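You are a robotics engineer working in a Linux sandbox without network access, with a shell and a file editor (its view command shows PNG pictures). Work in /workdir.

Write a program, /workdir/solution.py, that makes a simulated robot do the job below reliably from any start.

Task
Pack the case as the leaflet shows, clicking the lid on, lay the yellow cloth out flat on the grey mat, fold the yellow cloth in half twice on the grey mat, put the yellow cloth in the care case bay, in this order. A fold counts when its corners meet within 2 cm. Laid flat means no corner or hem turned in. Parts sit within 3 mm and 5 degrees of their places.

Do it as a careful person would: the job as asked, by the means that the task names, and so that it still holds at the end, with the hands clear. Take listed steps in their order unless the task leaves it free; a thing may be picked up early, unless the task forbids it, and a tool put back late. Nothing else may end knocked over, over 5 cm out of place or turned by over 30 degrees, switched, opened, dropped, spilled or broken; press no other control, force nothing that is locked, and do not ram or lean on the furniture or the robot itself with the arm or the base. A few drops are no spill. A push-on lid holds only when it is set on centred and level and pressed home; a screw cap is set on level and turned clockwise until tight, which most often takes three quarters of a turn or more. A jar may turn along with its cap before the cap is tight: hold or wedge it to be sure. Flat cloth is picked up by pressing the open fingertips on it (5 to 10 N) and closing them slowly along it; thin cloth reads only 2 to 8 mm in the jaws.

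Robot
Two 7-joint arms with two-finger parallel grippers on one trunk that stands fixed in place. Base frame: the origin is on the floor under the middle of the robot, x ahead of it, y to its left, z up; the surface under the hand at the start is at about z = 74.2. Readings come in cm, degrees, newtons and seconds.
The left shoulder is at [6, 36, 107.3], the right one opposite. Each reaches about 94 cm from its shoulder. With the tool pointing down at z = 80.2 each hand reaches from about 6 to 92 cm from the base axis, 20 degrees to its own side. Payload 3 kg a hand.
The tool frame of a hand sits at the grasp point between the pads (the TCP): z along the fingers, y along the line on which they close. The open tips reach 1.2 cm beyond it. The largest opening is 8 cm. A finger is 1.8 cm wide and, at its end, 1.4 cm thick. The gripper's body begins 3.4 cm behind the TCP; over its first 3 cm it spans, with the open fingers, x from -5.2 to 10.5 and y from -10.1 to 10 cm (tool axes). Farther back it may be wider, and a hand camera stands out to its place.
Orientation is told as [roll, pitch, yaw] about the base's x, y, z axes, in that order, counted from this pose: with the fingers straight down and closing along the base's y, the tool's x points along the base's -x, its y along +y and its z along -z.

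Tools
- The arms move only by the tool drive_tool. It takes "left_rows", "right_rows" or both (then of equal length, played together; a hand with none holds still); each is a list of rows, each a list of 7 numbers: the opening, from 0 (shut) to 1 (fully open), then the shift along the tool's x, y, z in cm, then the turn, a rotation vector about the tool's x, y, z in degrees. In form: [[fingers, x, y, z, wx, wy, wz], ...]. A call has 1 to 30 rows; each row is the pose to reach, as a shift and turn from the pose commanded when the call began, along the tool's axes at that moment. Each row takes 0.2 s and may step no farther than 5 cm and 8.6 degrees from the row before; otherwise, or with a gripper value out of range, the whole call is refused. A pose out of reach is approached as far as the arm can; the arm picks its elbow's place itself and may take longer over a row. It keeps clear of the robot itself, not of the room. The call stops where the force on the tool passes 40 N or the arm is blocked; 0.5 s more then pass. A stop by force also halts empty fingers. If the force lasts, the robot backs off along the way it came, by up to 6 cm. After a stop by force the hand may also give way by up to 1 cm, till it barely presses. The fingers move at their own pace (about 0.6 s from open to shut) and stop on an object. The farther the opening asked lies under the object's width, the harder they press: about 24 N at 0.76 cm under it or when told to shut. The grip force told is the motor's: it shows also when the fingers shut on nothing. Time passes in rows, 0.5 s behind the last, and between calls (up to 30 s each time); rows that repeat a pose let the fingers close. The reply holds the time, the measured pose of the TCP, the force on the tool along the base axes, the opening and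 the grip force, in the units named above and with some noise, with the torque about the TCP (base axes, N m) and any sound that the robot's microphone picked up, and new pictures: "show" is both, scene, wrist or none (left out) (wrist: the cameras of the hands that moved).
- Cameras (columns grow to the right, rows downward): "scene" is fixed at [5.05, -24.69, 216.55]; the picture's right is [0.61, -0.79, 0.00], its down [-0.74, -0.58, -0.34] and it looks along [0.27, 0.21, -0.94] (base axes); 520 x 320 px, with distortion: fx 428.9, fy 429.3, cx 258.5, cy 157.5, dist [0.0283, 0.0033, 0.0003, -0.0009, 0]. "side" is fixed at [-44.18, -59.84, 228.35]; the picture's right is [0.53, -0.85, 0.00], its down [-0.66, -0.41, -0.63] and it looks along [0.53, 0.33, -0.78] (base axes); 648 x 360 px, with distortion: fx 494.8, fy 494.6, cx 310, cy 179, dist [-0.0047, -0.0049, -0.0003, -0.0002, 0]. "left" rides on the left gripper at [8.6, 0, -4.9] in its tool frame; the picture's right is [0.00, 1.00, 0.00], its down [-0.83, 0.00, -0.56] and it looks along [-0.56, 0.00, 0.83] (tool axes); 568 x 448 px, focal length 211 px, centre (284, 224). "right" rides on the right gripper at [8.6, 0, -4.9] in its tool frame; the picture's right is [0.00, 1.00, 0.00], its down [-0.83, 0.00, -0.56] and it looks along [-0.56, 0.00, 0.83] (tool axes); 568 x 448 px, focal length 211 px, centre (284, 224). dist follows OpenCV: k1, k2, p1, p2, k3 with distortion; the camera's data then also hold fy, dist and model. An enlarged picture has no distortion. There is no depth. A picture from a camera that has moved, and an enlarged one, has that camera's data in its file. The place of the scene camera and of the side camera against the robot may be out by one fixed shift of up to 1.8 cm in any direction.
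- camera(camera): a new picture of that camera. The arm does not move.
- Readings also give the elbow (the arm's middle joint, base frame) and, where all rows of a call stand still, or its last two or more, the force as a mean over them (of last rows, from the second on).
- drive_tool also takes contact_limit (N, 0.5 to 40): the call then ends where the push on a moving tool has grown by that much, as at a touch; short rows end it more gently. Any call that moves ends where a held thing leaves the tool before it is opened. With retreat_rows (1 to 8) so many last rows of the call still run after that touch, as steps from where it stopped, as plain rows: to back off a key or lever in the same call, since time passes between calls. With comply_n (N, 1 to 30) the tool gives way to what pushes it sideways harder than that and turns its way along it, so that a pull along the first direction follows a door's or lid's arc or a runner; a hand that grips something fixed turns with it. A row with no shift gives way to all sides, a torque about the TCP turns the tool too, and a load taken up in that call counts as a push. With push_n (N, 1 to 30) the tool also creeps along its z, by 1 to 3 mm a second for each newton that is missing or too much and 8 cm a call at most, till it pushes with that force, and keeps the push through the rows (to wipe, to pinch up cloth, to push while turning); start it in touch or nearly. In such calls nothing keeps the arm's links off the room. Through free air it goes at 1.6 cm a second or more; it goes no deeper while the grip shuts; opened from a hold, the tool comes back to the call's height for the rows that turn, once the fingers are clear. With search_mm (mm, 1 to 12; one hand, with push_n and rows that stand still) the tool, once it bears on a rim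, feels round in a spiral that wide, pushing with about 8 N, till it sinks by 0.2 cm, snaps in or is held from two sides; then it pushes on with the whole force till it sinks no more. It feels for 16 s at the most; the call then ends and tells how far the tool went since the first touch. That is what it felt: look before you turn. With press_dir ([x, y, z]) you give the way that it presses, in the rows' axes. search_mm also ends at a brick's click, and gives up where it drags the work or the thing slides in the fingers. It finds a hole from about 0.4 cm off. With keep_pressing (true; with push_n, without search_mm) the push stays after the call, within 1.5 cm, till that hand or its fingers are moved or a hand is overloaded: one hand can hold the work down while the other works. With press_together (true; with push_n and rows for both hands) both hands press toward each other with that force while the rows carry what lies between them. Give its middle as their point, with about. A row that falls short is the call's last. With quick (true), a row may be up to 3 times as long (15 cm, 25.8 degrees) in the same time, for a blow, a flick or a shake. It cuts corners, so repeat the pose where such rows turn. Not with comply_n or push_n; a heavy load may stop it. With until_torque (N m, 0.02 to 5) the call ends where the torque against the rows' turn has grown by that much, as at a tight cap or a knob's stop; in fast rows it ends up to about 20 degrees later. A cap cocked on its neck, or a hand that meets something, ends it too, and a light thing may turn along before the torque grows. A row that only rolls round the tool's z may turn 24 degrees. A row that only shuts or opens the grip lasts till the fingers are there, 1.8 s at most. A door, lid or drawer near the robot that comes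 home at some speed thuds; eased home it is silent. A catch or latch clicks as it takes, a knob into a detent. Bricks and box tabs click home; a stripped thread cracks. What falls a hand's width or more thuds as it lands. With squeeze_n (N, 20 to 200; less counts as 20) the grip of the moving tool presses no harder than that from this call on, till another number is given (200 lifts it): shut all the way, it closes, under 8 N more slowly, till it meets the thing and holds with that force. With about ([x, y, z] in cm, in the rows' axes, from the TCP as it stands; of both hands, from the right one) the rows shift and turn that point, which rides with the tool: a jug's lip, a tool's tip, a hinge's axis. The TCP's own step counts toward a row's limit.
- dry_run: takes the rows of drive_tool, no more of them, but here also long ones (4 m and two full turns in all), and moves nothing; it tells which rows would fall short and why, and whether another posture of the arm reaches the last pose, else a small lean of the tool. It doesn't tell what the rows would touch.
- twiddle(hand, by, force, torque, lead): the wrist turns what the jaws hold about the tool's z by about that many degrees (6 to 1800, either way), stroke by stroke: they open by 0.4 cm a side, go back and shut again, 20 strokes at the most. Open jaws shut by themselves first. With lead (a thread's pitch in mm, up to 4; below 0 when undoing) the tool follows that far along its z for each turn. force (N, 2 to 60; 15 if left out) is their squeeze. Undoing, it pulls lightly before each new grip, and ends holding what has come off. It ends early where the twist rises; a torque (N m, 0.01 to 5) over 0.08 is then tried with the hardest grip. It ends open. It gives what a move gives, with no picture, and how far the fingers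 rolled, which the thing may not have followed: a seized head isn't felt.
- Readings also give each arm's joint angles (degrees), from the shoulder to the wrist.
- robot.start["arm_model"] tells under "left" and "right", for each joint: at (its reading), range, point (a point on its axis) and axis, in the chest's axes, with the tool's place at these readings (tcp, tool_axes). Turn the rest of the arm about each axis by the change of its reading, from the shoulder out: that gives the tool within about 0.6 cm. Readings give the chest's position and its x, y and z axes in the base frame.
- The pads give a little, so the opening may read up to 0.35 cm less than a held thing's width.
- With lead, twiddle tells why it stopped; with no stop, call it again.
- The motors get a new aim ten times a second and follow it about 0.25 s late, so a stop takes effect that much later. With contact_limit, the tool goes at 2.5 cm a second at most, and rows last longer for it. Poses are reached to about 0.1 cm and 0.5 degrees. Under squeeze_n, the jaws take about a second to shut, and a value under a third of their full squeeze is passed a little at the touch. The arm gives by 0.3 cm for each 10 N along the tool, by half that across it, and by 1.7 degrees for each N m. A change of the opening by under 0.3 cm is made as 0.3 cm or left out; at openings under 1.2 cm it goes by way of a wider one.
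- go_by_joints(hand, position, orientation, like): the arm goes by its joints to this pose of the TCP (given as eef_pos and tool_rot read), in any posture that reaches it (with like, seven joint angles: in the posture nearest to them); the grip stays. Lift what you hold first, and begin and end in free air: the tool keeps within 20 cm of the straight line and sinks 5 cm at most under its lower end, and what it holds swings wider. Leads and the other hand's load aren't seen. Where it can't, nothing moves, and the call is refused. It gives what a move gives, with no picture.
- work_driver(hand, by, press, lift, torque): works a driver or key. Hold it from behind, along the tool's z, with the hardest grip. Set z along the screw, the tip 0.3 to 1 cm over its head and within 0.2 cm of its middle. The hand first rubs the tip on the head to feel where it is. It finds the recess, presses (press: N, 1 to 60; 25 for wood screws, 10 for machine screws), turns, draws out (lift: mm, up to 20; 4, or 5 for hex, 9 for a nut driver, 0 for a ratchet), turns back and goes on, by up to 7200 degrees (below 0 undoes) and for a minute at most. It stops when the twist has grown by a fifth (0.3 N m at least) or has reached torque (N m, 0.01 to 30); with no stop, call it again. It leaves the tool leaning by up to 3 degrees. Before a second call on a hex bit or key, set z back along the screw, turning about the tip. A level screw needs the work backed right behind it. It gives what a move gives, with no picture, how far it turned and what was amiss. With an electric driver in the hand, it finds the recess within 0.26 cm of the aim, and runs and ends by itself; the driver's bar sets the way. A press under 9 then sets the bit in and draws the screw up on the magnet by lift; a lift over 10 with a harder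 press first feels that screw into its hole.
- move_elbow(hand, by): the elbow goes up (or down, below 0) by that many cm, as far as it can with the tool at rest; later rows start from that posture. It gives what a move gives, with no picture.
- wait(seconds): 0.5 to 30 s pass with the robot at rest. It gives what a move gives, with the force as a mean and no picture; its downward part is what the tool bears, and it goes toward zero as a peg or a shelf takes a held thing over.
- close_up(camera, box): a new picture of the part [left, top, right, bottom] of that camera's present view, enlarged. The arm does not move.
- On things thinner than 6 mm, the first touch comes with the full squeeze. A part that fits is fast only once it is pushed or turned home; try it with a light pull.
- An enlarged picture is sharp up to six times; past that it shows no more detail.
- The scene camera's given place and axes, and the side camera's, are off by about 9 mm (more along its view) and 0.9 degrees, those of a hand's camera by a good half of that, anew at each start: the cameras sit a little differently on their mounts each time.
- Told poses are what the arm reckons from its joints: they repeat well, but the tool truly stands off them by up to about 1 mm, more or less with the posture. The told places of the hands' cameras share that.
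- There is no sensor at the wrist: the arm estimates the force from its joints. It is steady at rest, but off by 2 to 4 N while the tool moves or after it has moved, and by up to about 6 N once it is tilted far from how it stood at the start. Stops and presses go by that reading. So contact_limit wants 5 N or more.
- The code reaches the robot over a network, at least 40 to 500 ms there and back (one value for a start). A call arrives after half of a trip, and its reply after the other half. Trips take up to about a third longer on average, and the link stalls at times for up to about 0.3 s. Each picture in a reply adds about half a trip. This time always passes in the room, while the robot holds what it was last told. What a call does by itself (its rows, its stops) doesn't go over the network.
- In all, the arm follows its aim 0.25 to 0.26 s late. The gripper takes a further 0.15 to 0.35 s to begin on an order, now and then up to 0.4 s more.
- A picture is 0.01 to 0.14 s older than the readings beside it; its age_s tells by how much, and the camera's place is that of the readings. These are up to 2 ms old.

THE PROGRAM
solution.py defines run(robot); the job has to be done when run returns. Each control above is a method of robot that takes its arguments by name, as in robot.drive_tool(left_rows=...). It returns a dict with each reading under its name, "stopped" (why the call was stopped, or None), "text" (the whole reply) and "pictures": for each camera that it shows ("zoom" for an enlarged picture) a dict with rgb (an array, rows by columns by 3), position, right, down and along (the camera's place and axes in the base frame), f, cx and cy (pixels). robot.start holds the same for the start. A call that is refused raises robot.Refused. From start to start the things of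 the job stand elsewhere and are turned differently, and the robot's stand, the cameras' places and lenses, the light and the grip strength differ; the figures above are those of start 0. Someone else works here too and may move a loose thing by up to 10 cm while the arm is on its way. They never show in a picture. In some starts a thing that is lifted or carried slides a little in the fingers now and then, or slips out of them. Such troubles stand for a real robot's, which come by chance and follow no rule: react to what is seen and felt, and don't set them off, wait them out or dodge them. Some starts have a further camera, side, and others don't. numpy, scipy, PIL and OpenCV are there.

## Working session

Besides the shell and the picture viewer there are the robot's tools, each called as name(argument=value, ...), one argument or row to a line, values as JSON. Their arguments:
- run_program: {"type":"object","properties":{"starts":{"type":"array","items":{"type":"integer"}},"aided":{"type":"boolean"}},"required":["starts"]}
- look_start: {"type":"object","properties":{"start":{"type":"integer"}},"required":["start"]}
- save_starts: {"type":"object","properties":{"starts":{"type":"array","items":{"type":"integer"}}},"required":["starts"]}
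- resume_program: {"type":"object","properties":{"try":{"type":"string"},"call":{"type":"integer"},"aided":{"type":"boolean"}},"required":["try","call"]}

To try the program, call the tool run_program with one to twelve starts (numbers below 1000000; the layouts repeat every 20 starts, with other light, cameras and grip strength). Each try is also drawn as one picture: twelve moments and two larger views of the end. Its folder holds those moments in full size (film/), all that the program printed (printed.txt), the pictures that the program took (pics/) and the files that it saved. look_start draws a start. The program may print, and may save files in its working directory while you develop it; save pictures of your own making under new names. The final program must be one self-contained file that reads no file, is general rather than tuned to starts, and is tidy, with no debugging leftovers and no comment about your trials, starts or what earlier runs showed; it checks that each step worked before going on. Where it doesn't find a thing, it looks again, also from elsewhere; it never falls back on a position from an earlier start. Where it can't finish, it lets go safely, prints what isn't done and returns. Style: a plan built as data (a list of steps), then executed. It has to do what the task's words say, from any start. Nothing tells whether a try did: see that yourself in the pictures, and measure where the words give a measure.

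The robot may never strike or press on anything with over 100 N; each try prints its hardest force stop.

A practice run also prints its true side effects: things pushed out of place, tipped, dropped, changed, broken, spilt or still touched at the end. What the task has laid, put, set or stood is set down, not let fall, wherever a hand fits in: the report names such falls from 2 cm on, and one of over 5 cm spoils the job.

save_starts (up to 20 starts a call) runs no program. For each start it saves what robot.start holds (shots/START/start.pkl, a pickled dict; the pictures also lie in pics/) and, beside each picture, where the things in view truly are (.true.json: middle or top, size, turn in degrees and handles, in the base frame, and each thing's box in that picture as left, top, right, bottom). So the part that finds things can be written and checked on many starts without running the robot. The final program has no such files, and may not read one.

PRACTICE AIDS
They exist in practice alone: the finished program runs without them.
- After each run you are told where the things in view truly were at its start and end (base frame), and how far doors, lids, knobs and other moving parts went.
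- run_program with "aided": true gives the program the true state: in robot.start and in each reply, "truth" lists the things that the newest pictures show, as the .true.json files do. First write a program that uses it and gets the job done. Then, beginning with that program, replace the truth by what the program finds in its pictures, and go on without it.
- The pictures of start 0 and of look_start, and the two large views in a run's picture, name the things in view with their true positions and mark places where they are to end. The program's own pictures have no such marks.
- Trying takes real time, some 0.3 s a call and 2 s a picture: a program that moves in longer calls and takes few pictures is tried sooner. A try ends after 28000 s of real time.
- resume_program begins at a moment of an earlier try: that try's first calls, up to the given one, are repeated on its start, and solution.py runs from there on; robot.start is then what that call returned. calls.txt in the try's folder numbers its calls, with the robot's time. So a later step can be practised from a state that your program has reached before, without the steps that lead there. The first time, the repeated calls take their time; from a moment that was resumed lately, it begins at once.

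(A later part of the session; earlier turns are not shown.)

```bash
cd /workdir; cat src/s00_head.py src/s10_geom.py src/s30_cloth.py
```

```text
"""Pack a care case, then lay out, fold and stow its cloth, with two arms.

All lengths are in cm and all angles in degrees, in the robot's base frame.
The hand cameras are calibrated on the mat first; everything else is found in their pictures.
"""
from dataclasses import dataclass
from functools import partial
from typing import Callable

import cv2
import numpy as np
from scipy import ndimage, optimize
from scipy.spatial.transform import Rotation

HANDS = ("left", "right")
UP = np.array([0.0, 0.0, 1.0])


class Trouble(Exception):
    """A step cannot be completed."""


# ---------------------------------------------------------------- geometry and pictures

def unit(v):
    v = np.asarray(v, float)
    return v / max(np.linalg.norm(v), 1e-9)


def heading(degrees):
    return np.array([np.cos(np.radians(degrees)), np.sin(np.radians(degrees))])


def bearing(v):
    return float(np.degrees(np.arctan2(v[1], v[0])))


def wrap(degrees, period=360.0):
    return (degrees + period / 2) % period - period / 2


def left_of(v):
    return np.array([-v[1], v[0]])


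def at(xy, z):
    """Points of the plane lifted to height z."""
    xy = np.asarray(xy, float)[..., :2]
    return np.concatenate([xy, np.broadcast_to(np.asarray(z, float)[..., None], xy.shape[:-1] + (1,))], -1)


def turn(vector_degrees):
    return Rotation.from_rotvec(np.asarray(vector_degrees, float), degrees=True).as_matrix()


def attitude(yaw=0.0, pitch=0.0, roll=0.0):
    """Tool axes (as columns) for the robot's roll, pitch and yaw; all zero is fingers down."""
    return Rotation.from_euler("xyz", [roll, pitch, yaw], degrees=True).as_matrix() @ np.diag([-1.0, 1.0, -1.0])


@dataclass
class Frame:
    """A place and a direction on the table."""
    origin: np.ndarray
    yaw: float

    def world(self, ahead, left):
        return self.origin + np.multiply.outer(ahead, heading(self.yaw)) + np.multiply.outer(left, heading(self.yaw + 90))

    def local(self, xy):
        d = np.asarray(xy, float)[..., :2] - self.origin
        return np.stack([d @ heading(self.yaw), d @ heading(self.yaw + 90)], -1)


class Picture:
    """A hand camera's picture.

    `mount` corrects the told camera pose by a shift and a turn in camera axes.
    `grey` is the mat's colour in this camera and sets the white balance.
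    """

    def __init__(self, data, mount=np.zeros(6), grey=np.full(3, 120.0)):
        self.rgb = np.asarray(data["rgb"], np.float32) * (120 / grey).astype(np.float32)
        self.f, self.centre = float(data["f"]), np.array([data["cx"], data["cy"]], float) - 0.5
        self.told_position = np.array(data["position"], float)
        self.told_axes = np.array([data["right"], data["down"], data["along"]], float).T
        self.remount(mount)

    def remount(self, mount):
        self.position = self.told_position + self.told_axes @ mount[:3]
        self.axes = self.told_axes @ turn(mount[3:])
        return self

    def pixels(self, points):
        d = (np.asarray(points, float) - self.position) @ self.axes
        return self.centre + self.f * d[..., :2] / np.maximum(d[..., 2:], 1e-3)

    def on_plane(self, pixels, z):
        d = at((np.asarray(pixels, float) - self.centre) / self.f, 1.0) @ self.axes.T
        return (self.position + d * ((z - self.position[2]) / d[..., 2])[..., None])[..., :2]

    def colours(self, points, image=None):
        """What the picture shows at these points in space; NaN outside it."""
        image = self.rgb if image is None else image
        uv = self.pixels(points).astype(np.float32)
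        flat = uv.reshape(-1, 2)
        rows = np.resize(flat, (-(-len(flat) // 1024), 1024, 2))
        out = cv2.remap(image, rows, None, cv2.INTER_LINEAR, borderMode=cv2.BORDER_REPLICATE)
        out = out.reshape((-1,) + image.shape[2:])[:len(flat)]
        out[((flat < 0) | (flat > np.array(image.shape[1::-1]) - 1)).any(1)] = np.nan
        return out.reshape(uv.shape[:-1] + image.shape[2:])

    def hide(self, corners, margin):
        """Blanks the convex solid with these corners, widened by `margin` degrees."""
        mask = np.zeros(self.rgb.shape[:2], np.uint8)
        hull = cv2.convexHull(np.clip(self.pixels(corners), -2e4, 2e4).round().astype(np.int32))
        cv2.fillConvexPoly(mask, hull, 1)
        cv2.polylines(mask, [hull], True, 1, 1 + int(2 * self.f * np.radians(margin)))
        self.rgb[mask > 0] = np.nan

    def tones(self):
        """Per pixel, as logarithms: brightness against the mat, red against green, blue against green."""
        red, green, blue = np.moveaxis(np.log(blurred(self.rgb, 0.7) / 120 + 0.04), -1, 0)
        return np.dstack([green, red - green, blue - green])


class Grid:
    """A square patch of the table as an image: rows run along x, columns along y."""

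    def __init__(self, centre, half, density):
        self.density, self.size = density, int(round(2 * half * density))
        self.corner = np.asarray(centre, float)[:2] - (self.size - 1) / 2 / density

    def places(self, cells=None):
        if cells is None:
            cells = np.stack(np.meshgrid(np.arange(self.size), np.arange(self.size), indexing="ij"), -1)
        return self.corner + np.asarray(cells, float) / self.density

    def cells(self, xy):
        return (np.asarray(xy, float)[..., :2] - self.corner) * self.density

    def view(self, picture, z, image=None):
        return picture.colours(at(self.places(), z), image)


def box_corners(xs, ys, zs):
    return np.array([(x, y, z) for x in xs for y in ys for z in zs], float)


def blurred(image, sigma):
    return cv2.GaussianBlur(image, (0, 0), sigma)


def warmth(rgb):
    """Red against blue, whatever the brightness: low on grey, high on wood."""
    return (rgb[..., 0] - rgb[..., 2]) / (rgb[..., 0] + rgb[..., 2] + 10)


def peak(score):
    """The place of the highest score, to a fraction of a cell."""
    cell = np.array(np.unravel_index(np.argmax(score), score.shape))
    place = cell.astype(float)
    for axis, step in enumerate(np.eye(2, dtype=int)):
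        if 0 < cell[axis] < score.shape[axis] - 1:
            a, b, c = score[tuple(cell - step)], score[tuple(cell)], score[tuple(cell + step)]
            place[axis] += np.clip(0.5 * (a - c) / min(a - 2 * b + c, -1e-9), -0.5, 0.5)
    return place, float(score[tuple(cell)])


def find_rectangle(contrast, grid, length, width, yaws, blur=0.77):
    """The rectangle that is high in `contrast` within and low just outside, with its weakest side's step."""
    contrast = np.nan_to_num(contrast, nan=float(np.nanmedian(contrast))).astype(np.float32)
    stencil = Grid((0, 0), np.hypot(length, width) / 2 + 2.5, grid.density)
    stencil.size |= 1
    offsets = stencil.places() - stencil.places().mean((0, 1))
    best = (-np.inf, None, 0.0)
    for yaw in yaws:
        local = Frame(np.zeros(2), yaw).local(offsets)
        sides = []
        for axis, sign in ((0, 1), (0, -1), (1, 1), (1, -1)):
            out = sign * local[..., axis] - (length, width)[axis] / 2
            kernel = -out * np.exp(-(out / blur) ** 2 / 2) * (np.abs(local[..., 1 - axis]) < (width, length)[axis] / 2)
            kernel = np.where(kernel > 0, kernel / kernel[kernel > 0].sum(), -kernel / kernel[kernel < 0].sum())
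            sides.append(cv2.filter2D(contrast, -1, kernel.astype(np.float32), borderType=cv2.BORDER_REPLICATE))
        cell, score = peak(np.mean(sides, 0) + np.min(sides, 0))
        if score > best[0]:
            weakest = float(np.min(sides, 0)[tuple(np.round(cell).astype(int))])
            best = (score, Frame(grid.places(cell), float(yaw)), weakest)
    return best[1], best[2]


# ---------------------------------------------------------------- the mat and the camera mounts

MAT_SIDE = 36.0
MAT_THICKNESS = 0.2


def find_mat(picture, z):
    grid = Grid(picture.position, 60, 2.5)
    grey = -np.clip(warmth(grid.view(picture, z)), -0.3, 0.35)
    mat, _ = find_rectangle(grey, grid, MAT_SIDE, MAT_SIDE, np.arange(-44, 46, 3))
    mat, step = find_rectangle(grey, grid, MAT_SIDE, MAT_SIDE, mat.yaw + np.arange(-2, 2.1, 0.5))
    return mat if step > 0.04 else None


def mat_landmarks(pictures, mat, z):
    """Spots of the mat's grain that are seen in several pictures: (spot, picture, pixel) triples."""
    grid = Grid(mat.origin, 24, 6)
    patch, reach = 15, 24
    grains = []
    for picture in pictures:
        grey = np.log(picture.rgb.mean(2) + 10)
        view = grid.view(picture, z, grey)
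        view = np.nan_to_num(view, nan=float(np.nanmean(view)))
        grains.append(np.clip(blurred(view, 0.8) - blurred(view, 4), -0.06, 0.06))
    sightings, spots = [], 0
    for first, grain in enumerate(grains):
        for ahead in np.arange(-14, 14.1, 4.6):
            for left in np.arange(-14, 14.1, 4.6):
                r, c = np.round(grid.cells(mat.world(ahead, left))).astype(int)
                sample = grain[r - patch:r + patch + 1, c - patch:c + patch + 1]
                if min(r, c) < patch + reach or sample.std() < 0.003:
                    continue
                seen = [(first, np.array([r, c], float))]
                for other in range(first + 1, len(grains)):
                    area = grains[other][r - patch - reach:r + patch + reach + 1, c - patch - reach:c + patch + reach + 1]
                    cell, likeness = peak(cv2.matchTemplate(area, sample, cv2.TM_CCOEFF_NORMED))
                    if likeness > 0.6:
                        seen.append((other, cell + [r - reach, c - reach]))
                if len(seen) > 1:
                    sightings += [(spots, i, pictures[i].pixels(at(grid.places(cell), z))) for i, cell in seen]
                    spots += 1
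    return sightings


def calibrate(pictures, mat, z):
    """The mount correction of one camera under which its pictures of the mat agree, and the error left."""
    mount, error = np.zeros(6), np.inf
    for _ in range(2):
        sightings = mat_landmarks([p.remount(mount) for p in pictures], mat, z)
        if len(sightings) < 60:
            return mount, np.inf
        spot, shown_in, pixel = (np.array(column) for column in zip(*sightings))
        origin = np.unique(spot, return_index=True)[1][spot]
        later = origin != np.arange(len(spot))

        def gaps(trial):
            places = np.zeros((len(spot), 2))
            for i, picture in enumerate(pictures):
                places[shown_in == i] = picture.remount(trial).on_plane(pixel[shown_in == i], z)
            return (places - places[origin])[later].ravel()

        for scale in (0.5, 0.05):
            mount = optimize.least_squares(lambda m: np.r_[gaps(m), 0.03 * m], mount, loss="cauchy", f_scale=scale).x
        error = float(np.median(np.abs(gaps(mount))))
    return mount, error


# ---------------------------------------------------------------- the cloth as pictures show it

def yellowness(tones):
    """From 0 to 1: how far a colour lies from the table's, the mat's and the case's toward the cloth's."""
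    return np.clip((-tones[..., 2] - 0.30) / 0.3, 0, 1) * (tones[..., 1] > 0.05) * (tones[..., 1] < 0.36)


def cloth_places(pictures, centre, z):
    """Places at height z, half a cm apart, of the largest patch that is yellow in all these pictures."""
    grid = Grid(centre, 50, 2)
    votes = np.array([grid.view(p, z, yellowness(p.tones()).astype(np.float32)) for p in pictures])
    yellow = (np.nan_to_num(votes, nan=1).min(0) > 0.5) & np.isfinite(votes).any(0)
    labels, count = ndimage.label(ndimage.binary_opening(yellow))
    if not count:
        return np.zeros((0, 2))
    return grid.places()[labels == 1 + np.argmax(np.bincount(labels.ravel())[1:])]


@dataclass
class Tip:
    """A point of the cloth's outline: the way into the cloth, the angle there, and how crooked its two sides are."""
    xy: np.ndarray
    inward: np.ndarray
    angle: float
    crooked: float

    @property
    def flaw(self):
        """Under 1 for what looks like a corner of the cloth lying open."""
        return max(abs(self.angle - 89) / 13, self.crooked / 0.3)


class Outline:
    """The cloth's outline at height z, as places 0.2 cm apart, counterclockwise."""
    STEP = 0.2

    def __init__(self, picture, centre, z, half=30.0):
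        self.grid = Grid(centre, half, 10)
        yellow = self.grid.view(picture, z, yellowness(picture.tones()).astype(np.float32))
        labels, count = ndimage.label(ndimage.binary_opening(np.nan_to_num(yellow) > 0.5, iterations=2))
        if (labels > 0).sum() < 30 * self.grid.density ** 2:
            raise Trouble("the cloth is not in the picture")
        self.mask = ndimage.binary_fill_holes(labels == 1 + np.argmax(np.bincount(labels.ravel())[1:]))
        self.area = self.mask.sum() / self.grid.density ** 2
        self.centre = self.grid.places(ndimage.center_of_mass(self.mask))
        unseen = np.isnan(yellow)
        unseen[[0, -1]] = unseen[:, [0, -1]] = True
        self.whole = not (ndimage.binary_dilation(self.mask, iterations=4) & unseen).any()
        contour = max(cv2.findContours(self.mask.astype(np.uint8), cv2.RETR_EXTERNAL, cv2.CHAIN_APPROX_NONE)[0], key=len)
        points = ndimage.gaussian_filter1d(self.grid.places(contour[:, 0, ::-1]), 1.5, axis=0, mode="wrap")
        if np.sum(points[:, 0] * np.roll(points[:, 1], -1) - points[:, 1] * np.roll(points[:, 0], -1)) < 0:
            points = points[::-1]
        run = np.r_[0, np.cumsum(np.linalg.norm(points - np.roll(points, -1, 0), axis=1))]
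        marks = np.arange(0, run[-1], self.STEP)
        self.points = np.stack([np.interp(marks, run[:-1], column, period=run[-1]) for column in points.T], 1)

    def stretch(self, index, start, end):
        """The outline from `start` to `end` cm beyond this point."""
        return self.points[(index + np.arange(round(start / self.STEP), round(end / self.STEP) + 1)) % len(self.points)]

    def nearest(self, xy):
        return int(np.argmin(np.linalg.norm(self.points - xy, axis=1)))

    def tip(self, index, side=4.0):
        sides = [self.stretch(index, -side, -0.8)[::-1], self.stretch(index, 0.8, side)]
        ways = [unit(np.polyfit(np.arange(len(points)), points, 1)[0]) for points in sides]
        crooked = max(np.ptp(points @ left_of(way)) for points, way in zip(sides, ways))
        angle = (bearing(ways[0]) - bearing(ways[1])) % 360
        return Tip(self.points[index], heading(bearing(ways[1]) + angle / 2), angle, crooked)

    def edge(self, xy, half=3.5):
        """The point of the outline's straightened course next to xy, and the way into the cloth there."""
        points = self.stretch(self.nearest(xy), -half, half)
        way, middle = unit(np.polyfit(np.arange(len(points)), points, 1)[0]), points.mean(0)
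        return middle + way * ((xy - middle) @ way), left_of(way)

    def box(self):
        """The middle and the direction of the smallest rectangle around the outline."""
        middle, _, yaw = cv2.minAreaRect(self.points.astype(np.float32))
        return Frame(np.array(middle), wrap(yaw, 90.0))

    def size(self):
        """The sides of that rectangle, along x and along y."""
        return np.ptp(self.box().local(self.points), axis=0)

    def apex(self, guess, signs):
        """Where two hems would meet, and by how much the outline falls short of that.

        They run along the axes of the frame `guess` and end near its origin; `signs` gives the quadrant in which they point.
        """
        local = guess.local(self.points) * signs
        hems = [local[(np.abs(local[:, 1 - axis] + 6) < 2.5) & (local[:, axis] > -3.5), axis] for axis in (0, 1)]
        offsets = np.array([np.median(hem) if len(hem) else 3.0 for hem in hems])
        return guess.world(*offsets * signs), (offsets.sum() - local.sum(1).max()) / np.sqrt(2)

    def corners(self):
        """The outermost points toward near right, far right, far left and near left, taking the outline as a box."""
        yaw = self.box().yaw
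        return [self.tip(int(np.argmax(self.points @ heading(yaw + slant)))) for slant in (-135, -45, 45, 135)]

    def bend(self, first, second):
        """How far the outline strays from the straight line on its way from one tip to the next."""
        start = self.nearest(first.xy)
        points = self.stretch(start, 0, (self.nearest(second.xy) - start) % len(self.points) * self.STEP)
        return float(np.abs((points - first.xy) @ left_of(unit(second.xy - first.xy))).max())

    def tips(self):
        """The points where the outline turns sharply."""
        reach = round(2.0 / self.STEP)
        before, after = self.points - np.roll(self.points, reach, 0), np.roll(self.points, -reach, 0) - self.points
        turning = np.degrees(np.arctan2(before[:, 0] * after[:, 1] - before[:, 1] * after[:, 0], (before * after).sum(1)))
        sharp = (turning > 35) & (turning == ndimage.maximum_filter1d(turning, 2 * reach + 1, mode="wrap"))
        return [self.tip(index) for index in np.flatnonzero(sharp)]


def bared_width(picture, hem, inward, z):
    """How much of the lower layer shows beside the upper one's hem, a faint line; None if there is no such line."""
    step = 0.025
    along, into = np.arange(-4.0, 4.0, step), np.arange(-0.6, 2.6, step)
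    points = at(hem + along[:, None, None] * left_of(inward) + into[:, None] * inward, z)
    yellow = np.nan_to_num(picture.colours(points, yellowness(picture.tones()).astype(np.float32)))
    depth = into - into[0] - ndimage.gaussian_filter1d((1 - yellow).sum(1) * step, 4)[:, None]
    bright = np.log(np.nan_to_num(picture.colours(points)[..., :2].sum(-1), nan=200) + 1)
    sharp, soft = (ndimage.gaussian_filter(bright, (5, width), order=(0, 1)) for width in (0.9, 2.5))
    line = np.clip((sharp - soft) / (np.median(np.abs(sharp - soft)) + 1e-6), -3, 8) * (depth > 0.2)
    score, total = np.zeros(len(into)), np.zeros(len(into))
    for row, depths in zip(line[::8], depth[::8]):
        options = np.stack([np.roll(score, shift) - abs(shift) for shift in (-1, 0, 1)])
        score, total = options.max(0) + row, total[(np.arange(len(into)) + 1 - options.argmax(0)) % len(into)] + depths
    rows = len(line[::8])
    note("      line", score.max() / rows, total[np.argmax(score)] / rows)
    return total[np.argmax(score)] / rows if score.max() > 2.8 * rows else None
```

```bash
cd /workdir; cat src/s40_rig.py src/s45_bench.py
```

```text
# ---------------------------------------------------------------- the arms

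TIP = 1.2                                       # the fingertips reach this far beyond the TCP
CAMERA_PLACE = np.array([8.6, 0.0, -4.9])       # in tool axes
CAMERA_AXES = np.array([[0.0, -0.83, -0.56], [1.0, 0.0, 0.0], [0.0, -0.56, 0.83]])
PICTURE_SIZE = np.array([568, 448])
FOCAL_LENGTH = 211.0
NEAREST, REACH = 31.5, 76.0                     # from the shoulder, on the level, with the fingers down
WRIST = 20.7                                    # from the TCP back to the wrist
SIDE = {"left": 1, "right": -1}
OTHER = {"left": "right", "right": "left"}


def pose(xy, z, yaw=0.0, pitch=0.0, roll=0.0):
    return np.array([xy[0], xy[1], z, yaw, pitch, roll], float)


def raised(place, z):
    return np.r_[place[:2], z, place[3:]]


class Rig:
    """Both arms and their cameras. A pose is [x, y, z, yaw, pitch, roll] of the TCP."""

    def __init__(self, robot):
        self.robot = robot
        self.state = robot.start
        chest = np.array(self.state["chest position"])
        self.shoulder = {h: (chest + self.state["arm_model"][h]["point"][1])[:2] for h in HANDS}
        self.shoulder_height = chest[2]
        self.opening = {h: 8.0 for h in HANDS}
        self.mount = {h: np.zeros(6) for h in HANDS}
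        self.grey = {h: np.full(3, 120.0) for h in HANDS}
        self.heard = []

    # readings

    def pose(self, hand):
        roll, pitch, yaw = self.state[hand + "_tool_rot"]
        position = self.state[hand + "_eef_pos"]
        return pose(position, position[2], self.wrist_yaw(hand, position, yaw), pitch, roll)

    def width(self, hand):
        return self.state[hand + "_width"]

    def force(self, hand):
        return np.array(self.state[hand + "_contact_force"])

    def stretch(self, hand, xy):
        return np.linalg.norm(np.asarray(xy)[..., :2] - self.shoulder[hand], axis=-1)

    def easy_yaw(self, hand, xy):
        """The yaw in the middle of the wrist's range."""
        return bearing(np.asarray(xy[:2]) - self.shoulder[hand]) - 45 * SIDE[hand]

    def wrist_yaw(self, hand, xy, yaw, period=360.0):
        """Of the yaws that equal this one up to `period`, the one nearest the middle of the wrist's range."""
        middle = self.easy_yaw(hand, xy)
        return middle + wrap(yaw - middle, period)

    def lean(self, hand, xy, yaw):
        """The least pitch at which the hand reaches this place with this yaw; 90 if none does."""
        distance = self.stretch(hand, xy)
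        shift = np.clip(distance, NEAREST, REACH) - distance
        outward = heading(yaw) @ unit(np.asarray(xy[:2]) - self.shoulder[hand])
        return float(np.degrees(np.arcsin(shift / WRIST / outward))) if abs(shift) < WRIST * abs(outward) else 90.0 * bool(shift)

    # moves

    def play(self, tracks, **options):
        """Drives the hands through these poses, one per row. Returns why it stopped early, or None."""
        base = {hand: self.pose(hand) for hand in tracks}
        done, total, crowded = 0, len(next(iter(tracks.values()))), 0
        while done < total:
            count = min(30, total - done)
            for hand, track in tracks.items():
                turned = np.linalg.norm(np.array(track[done:done + count])[:, 3:] - base[hand][3:], axis=1)
                count = min(count, max(1, int(np.argmax(np.r_[turned, np.inf] > 120))))
            rows = {}
            for hand, track in tracks.items():
                axes = attitude(*base[hand][3:])
                rows[hand + "_rows"] = [
                    [self.opening[hand] / 8, *((p[:3] - base[hand][:3]) @ axes).tolist(),
                     *Rotation.from_matrix(axes.T @ attitude(*p[3:])).as_rotvec(degrees=True).tolist()]
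                    for p in track[done:done + count]]
                base[hand] = track[done + count - 1]
            self.state = self.robot.drive_tool(**rows, **options)
            if self.state.get("heard"):
                self.heard.append(str(self.state["heard"]))
            stopped = self.state["stopped"] or next((text for key, text in self.state.items() if "out of reach" in key), None)
            if not stopped:
                done += count
                continue
            if "other arm" not in stopped or crowded == 5:
                return stopped
            note("   crowded", stopped[:90], [self.state[h + "_elbow"] for h in HANDS])
            crowded += 1
            self.part_elbows()
            note("   elbows", [self.state[h + "_elbow"] for h in HANDS])
            base = {hand: self.pose(hand) for hand in tracks}
            gaps = np.max([np.linalg.norm((np.array(track[done:done + count]) - base[hand]) / [5, 5, 5, 8.6, 8.6, 8.6], axis=1)
                           for hand, track in tracks.items()], 0)
            if gaps.min() > 0.95:
                return stopped
            done += int(np.argmin(gaps))
        return None

    def part_elbows(self):
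        """Swings an elbow that points toward the other arm up, and one that points away farther out."""
        for hand in HANDS:
            place = self.pose(hand)
            wrist = (place[:3] - WRIST * attitude(*place[3:])[:, 2])[:2]
            aside = (self.state[hand + "_elbow"][:2] - self.shoulder[hand]) @ left_of(unit(wrist - self.shoulder[hand]))
            if self.state[hand + "_elbow"][2] > self.shoulder_height or aside * SIDE[hand] < 0:
                self.state = self.robot.move_elbow(hand=hand, by=25 if aside * SIDE[hand] < -2 else -4)

    def move(self, paths, step=4.0, rest=0, smooth=False, **options):
        """Moves the hands together through their waypoints, by at most `step` cm a row, and rests for some rows."""
        paths = {hand: np.vstack([self.pose(hand), path]) for hand, path in paths.items()}
        legs = np.max([np.maximum(np.linalg.norm(np.diff(path[:, :3], axis=0), axis=1) / step,
                                  np.linalg.norm(np.diff(path[:, 3:], axis=0), axis=1) / 7.0)
                       for path in paths.values()], 0)
        if smooth:
            marks = np.r_[0, np.cumsum(legs + 1e-6)]
            ramp = np.arange(1, np.ceil(marks[-1]) + 4)
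            pace = np.minimum(1, np.minimum(ramp, ramp[::-1]) / 4)
            times = np.cumsum(pace) / pace.sum() * marks[-1]
        else:
            marks = np.r_[0, np.cumsum(np.maximum(1, np.ceil(legs - 0.02)))]
            times = np.arange(1, marks[-1] + 1)
        times = np.r_[times, [marks[-1]] * rest]
        return self.play({hand: np.stack([np.interp(times, marks, column) for column in path.T], 1)
                          for hand, path in paths.items()}, **options)

    def go(self, hand, *path, **options):
        return self.move({hand: path}, **options)

    def unwind(self, hand, target):
        """Goes by the joints to a pose in free air, into the posture with the elbow up."""
        azimuth = bearing(target[:2] - self.shoulder[hand])
        like = [-SIDE[hand] * azimuth, 0, 0, 125, 0, 55, SIDE[hand] * (target[3] - azimuth)]
        try:
            self.state = self.robot.go_by_joints(hand=hand, position=target[:3].tolist(),
                                                 orientation=target[:2:-1].tolist(), like=like)
        except self.robot.Refused:
            pass

    def twisted(self, hand):
        return abs(self.state[hand + "_joint angles"][4]) > 60

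    def settle(self, hand, target, tolerance=0.035):
        """Takes out what is left of the way to `target`."""
        for _ in range(3):
            gap = target - self.pose(hand)
            if np.linalg.norm(gap[:2]) < tolerance and abs(gap[2]) < 0.1 and np.abs(gap[4:]).max() < 0.35:
                break
            self.go(hand, target, rest=1)

    def set_opening(self, hands, opening, **options):
        for hand in hands:
            self.opening[hand] = float(np.clip(opening, 0, 8))
        return self.play({hand: [self.pose(hand)] * 2 for hand in hands}, **options)

    def close_along(self, hands, openings, anchor=(0.0, 0.0), **options):
        """Takes the fingers through these openings, one per row. The finger toward `anchor` keeps its place."""
        for _ in range(3):
            rows = {}
            for hand in hands:
                self.opening[hand] = float(openings[-1])
                drift = at(anchor, 0.0) @ attitude(*self.pose(hand)[3:]) / 2
                rows[hand + "_rows"] = [[float(opening) / 8, *((openings[0] - opening) * drift).tolist(), 0.0, 0.0, 0.0]
                                        for opening in openings]
            self.state = self.robot.drive_tool(**rows, **options)
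            width = max(self.width(hand) for hand in hands)
            if not self.state["stopped"] or width < openings[-1] + 0.7:
                break
            note("    close again", self.state["stopped"][:80], width)
            openings = [width] * 3 + [opening for opening in openings if opening < width]

    def lower(self, hand, z, step=0.25, limit=5.0):
        """Goes straight down to z, and tells whether something stopped it first."""
        return self.go(hand, raised(self.pose(hand), z), step=step, contact_limit=limit) is not None

    # cameras

    @staticmethod
    def viewpoint(target, distance, yaw, pitch, straight_down=False):
        """The pose that has the camera this far from `target`: facing it, or right above it."""
        tool = attitude(yaw, pitch)
        position = np.asarray(target) - tool @ CAMERA_PLACE + distance * (UP if straight_down else -tool @ CAMERA_AXES[:, 2])
        return pose(position, position[2], yaw, pitch)

    def look(self, hand, target=None, radius=None):
        """A picture, enlarged around `target` if one is given, with the hand itself blanked."""
        place = self.pose(hand)
        tool = attitude(*place[3:])
        if target is None:
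            data = self.robot.camera(camera=hand)["pictures"][hand]
        else:
            offset = ((np.asarray(target) - place[:3]) @ tool - CAMERA_PLACE) @ CAMERA_AXES
            depth = max(offset[2], 1.0)
            half = PICTURE_SIZE / PICTURE_SIZE[1] * np.clip(radius * FOCAL_LENGTH / depth, 38, PICTURE_SIZE[1] / 2)
            middle = np.clip(PICTURE_SIZE / 2 + FOCAL_LENGTH * offset[:2] / depth, half, PICTURE_SIZE - half)
            box = np.clip(np.r_[middle - half, middle + half].round(), 0, np.tile(PICTURE_SIZE, 2))
            data = self.robot.close_up(camera=hand, box=box.astype(int).tolist())["pictures"]["zoom"]
        picture = Picture(data, self.mount[hand], self.grey[hand])
        gap = self.width(hand) / 2
        margin = 0.8 if self.mount[hand].any() else 5.0
        for side in (1, -1):
            finger = np.r_[box_corners((-0.95, 0.95), (side * gap, side * (gap + 1.45)), (TIP, -1.0)),
                           box_corners((-1.1, 1.1), (side * (gap + 0.3), side * (gap + 2.8)), (-3.2, -4.4))]
            picture.hide(finger @ tool.T + place[:3], margin)
        picture.hide(box_corners((-3.2, 3.2), (-10.1, 10.1), (-3.4, -5.0)) @ tool.T + place[:3], margin)
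        return picture


# ---------------------------------------------------------------- the job: getting one's bearings

CRUISE = 14.0  # height of the TCP over the table at which an empty hand passes over everything loose


class Bench:
    """What is known about the table, and the moves that all steps share."""

    def __init__(self, robot):
        self.rig = Rig(robot)
        self.table = None
        self.mat = None
        self.case = None
        self.feet = {}     # part -> where its foot stands
        self.lying = {}    # part -> bearing from its top to its foot; `feet` then holds its grasp point
        self.packed = []
        self.holding = set()  # the hands that hold the cloth
        self.heap = np.zeros((0, 2))  # places that the loose cloth covers

    @property
    def mat_top(self):
        return self.table + MAT_THICKNESS

    def floor_at(self, xy, radius=0.0):
        if self.case and (np.abs(self.case.local(xy)) < [CASE_LENGTH / 2, CASE_WIDTH / 2]).all():
            return self.table + (CASE_RACK if self.case.local(xy)[0] > RACK_EDGE else CASE_FLOOR)
        return self.mat_top if np.abs(self.mat.local(xy)).max() < MAT_SIDE / 2 + radius else self.table

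    def case_walls(self):
        """Places, half a cm apart, along the walls of the case and of its bay."""
        along, across = np.arange(-CASE_LENGTH / 2, CASE_LENGTH / 2, 0.5), np.arange(-CASE_WIDTH / 2, CASE_WIDTH / 2, 0.5)
        return np.concatenate([self.case.world(along, side * CASE_WIDTH / 2) for side in (1, -1)]
                              + [self.case.world(a, across) for a in (-CASE_LENGTH / 2, RACK_EDGE, CASE_LENGTH / 2)])

    def seat(self, part):
        """Where the part's foot belongs."""
        if part is LID:
            return self.seat(TIN) + UP * (TIN.height + 0.35 - LID.height)
        return at(self.case.world(HOLE_ROW, HOLES[part][0]), self.table + CASE_FLOOR)

    def hand_for(self, xy):
        return "right" if self.rig.stretch("right", xy) < REACH else "left"

    def rest_pose(self, hand):
        return pose((40, 56 * SIDE[hand]), self.table + 32)

    def fly(self, hand, target, **options):
        """Takes an empty hand to `target`, up and over whatever is on the table."""
        start = self.rig.pose(hand)
        path = [target]
        if np.linalg.norm(start[:2] - target[:2]) > 1.5 or np.abs(start[3:] - target[3:]).max() > 10:
            level = self.table + CRUISE
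            path = [raised(p, level) for p in (start, target) if p[2] < level - 0.3] + path
        stopped = self.rig.go(hand, *path, **options)
        if stopped or self.rig.twisted(hand):
            note("untwist", stopped, self.rig.state[hand + "_joint angles"])
            outward = unit(target[:2] - self.rig.shoulder[hand])
            if (self.rig.shoulder[hand][1] + 48 * outward[1] - self.rig.pose(OTHER[hand])[1]) * SIDE[hand] < 40:
                outward = heading(10 * SIDE[hand])
            neutral = pose(self.rig.shoulder[hand] + 48 * outward, self.table + 30, target[3])
            self.rig.go(hand, raised(self.rig.pose(hand), neutral[2]), neutral)
            self.rig.unwind(hand, neutral)
            stopped = self.rig.go(hand, raised(target, max(target[2], self.table + CRUISE)), target, **options)
        return not stopped

    def park(self, hand):
        rest = self.rest_pose(hand)
        for _ in range(3):
            start = self.rig.pose(hand)
            if np.linalg.norm(start[:3] - rest[:3]) > 2:
                self.rig.go(hand, raised(start, max(start[2], self.table + CRUISE)), rest)

    def give_room(self, hand, xy):
        """Parks the other hand if it is free and near the place that this one is going to."""
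        other = OTHER[hand]
        if other not in self.holding and (self.rig.pose(other)[1] - xy[1]) * SIDE[other] < 55:
            self.park(other)

    def view(self, hand, target, distance, yaw, pitch, radius, straight_down=False):
        """A picture of `target` from the given distance and direction, or from as near to that as the hand reaches."""
        place = self.rig.viewpoint(target, distance, yaw, pitch, straight_down)
        outward = place[:2] + WRIST * np.sin(np.radians(pitch)) * heading(yaw) - self.rig.shoulder[hand]
        length = np.linalg.norm(outward)
        place[:2] += unit(outward) * (np.clip(length, NEAREST + 1, REACH - 2) - length)
        self.give_room(hand, place)
        self.fly(hand, place, rest=1)
        return self.rig.look(hand, target, radius)

    def get_bearings(self, table_guess=74.0):
        """Finds the mat, feels its height, calibrates both hand cameras on it and finds the case."""
        rig = self.rig
        self.table = table_guess
        rig.move({"left": [self.rest_pose("left")], "right": [pose((55, -24), self.table + 34, 0, 25)]}, rest=1)
        for xy in ((55, -24), (50, -5), (62, -14), (45, -38)):
            rig.go("right", pose(xy, self.table + 34, 0, 25), rest=1)
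            survey = rig.look("right")
            self.mat = find_mat(survey, self.mat_top)
            if self.mat:
                break
        else:
            raise Trouble("the grey mat was not found")
        self.feel_mat()
        for hand in reversed(HANDS):
            self.calibrate_camera(hand)
        self.mat = find_mat(survey.remount(rig.mount["right"]), self.mat_top) or self.mat

    def feel_mat(self):
        rig = self.rig
        spot = self.mat.world(-6.0, -4.0)
        self.fly("right", pose(spot, self.mat_top + TIP + 3))
        for _ in range(4):
            rig.lower("right", self.mat_top + TIP - 3, step=0.2, limit=6.0)
            touch = rig.pose("right")
            rig.play({"right": [touch] * 4}, push_n=5)
            if rig.force("right")[2] > 2:
                break
        else:
            raise Trouble("the mat was not felt")
        self.table = rig.pose("right")[2] - TIP - MAT_THICKNESS

    def calibrate_camera(self, hand):
        rig = self.rig
        target = at(self.mat.world(-3.0, 4.0 * SIDE[hand]), self.mat_top)
        views = [(34, 0, 26), (25, 25, 8), (25, -100, 12), (32, -70, 20), (28, -35, 30), (22, -50, 0)]
        pictures = []
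        for distance, yaw, pitch in views:
            pictures.append(self.view(hand, target, distance, yaw * SIDE[hand], pitch, 17))
            if len(pictures) >= 4:
                mount, error = calibrate(pictures, self.mat, self.mat_top)
                if error < 0.05 and np.abs(mount).max() < 3:
                    rig.mount[hand] = mount
                    shown = Grid(target, 12, 1).view(pictures[0], self.mat_top)
                    rig.grey[hand] = np.nanmedian(shown.reshape(-1, 3), 0)
                    return
        raise Trouble(f"the {hand} camera could not be calibrated on the mat")

    def locate_case(self):
        for ahead, left, yaw in ((-3, -24, 0), (0, -34, 20), (-8, -14, -20)):
            target = at(self.mat.world(ahead, left), self.table)
            case = find_case(self.view("right", target, 44, yaw, 22, 40), self.table)
            if case is None:
                continue
            row = at(case.world(HOLE_ROW, 0.0), self.table + CASE_RACK)
            if self.refit_case(self.view("right", row, 26, case.yaw, 22, 12), case, 2.0):
                return
        raise Trouble("the case was not found")

    def refit_case(self, picture, case, shift, standing=(), focus=0.0):
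        """Takes the exact place of the case from its empty holes, if it lies within `shift` of `case`."""
        empty = [part for part in HOLES if part not in self.packed]
        if shift:
            case, _ = find_holes(picture, case, self.table, empty, shift, 4.5 if len(empty) > 1 else 0)
        case = fit_case(picture, case, self.table, empty, standing, focus)
        note("case", case, shift, "err", case and case.origin - where("pine care case")[:2])
        if case:
            self.case = case
            self.feet.update({part: self.seat(part) for part in self.packed})
        return bool(case)

    def follow_case(self):
        """Looks whether the packed case has been shifted, and takes its new place if so."""
        picture = self.view("right", at(self.case.origin, self.table), 43, 0, 18, 30, straight_down=True)
        case = find_case_rim(picture, self.case, self.table)
        note("follow case", case, self.case)
        if case and np.linalg.norm(case.origin - self.case.origin) > 0.7:
            self.case = case
            self.feet.update({part: self.seat(part) for part in self.packed})

    def let_go(self):
        """Sets down whatever the hands still hold, and takes them clear of everything."""
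        rig = self.rig
        for hand in HANDS:
            if rig.opening[hand] < rig.width(hand) - 0.1:
                rig.lower(hand, self.floor_at(rig.pose(hand)[:2]) + TIP + 1.0, step=0.5)
                rig.set_opening([hand], rig.width(hand) + 2.0)
        self.holding.clear()
        for hand in HANDS:
            self.park(hand)
```

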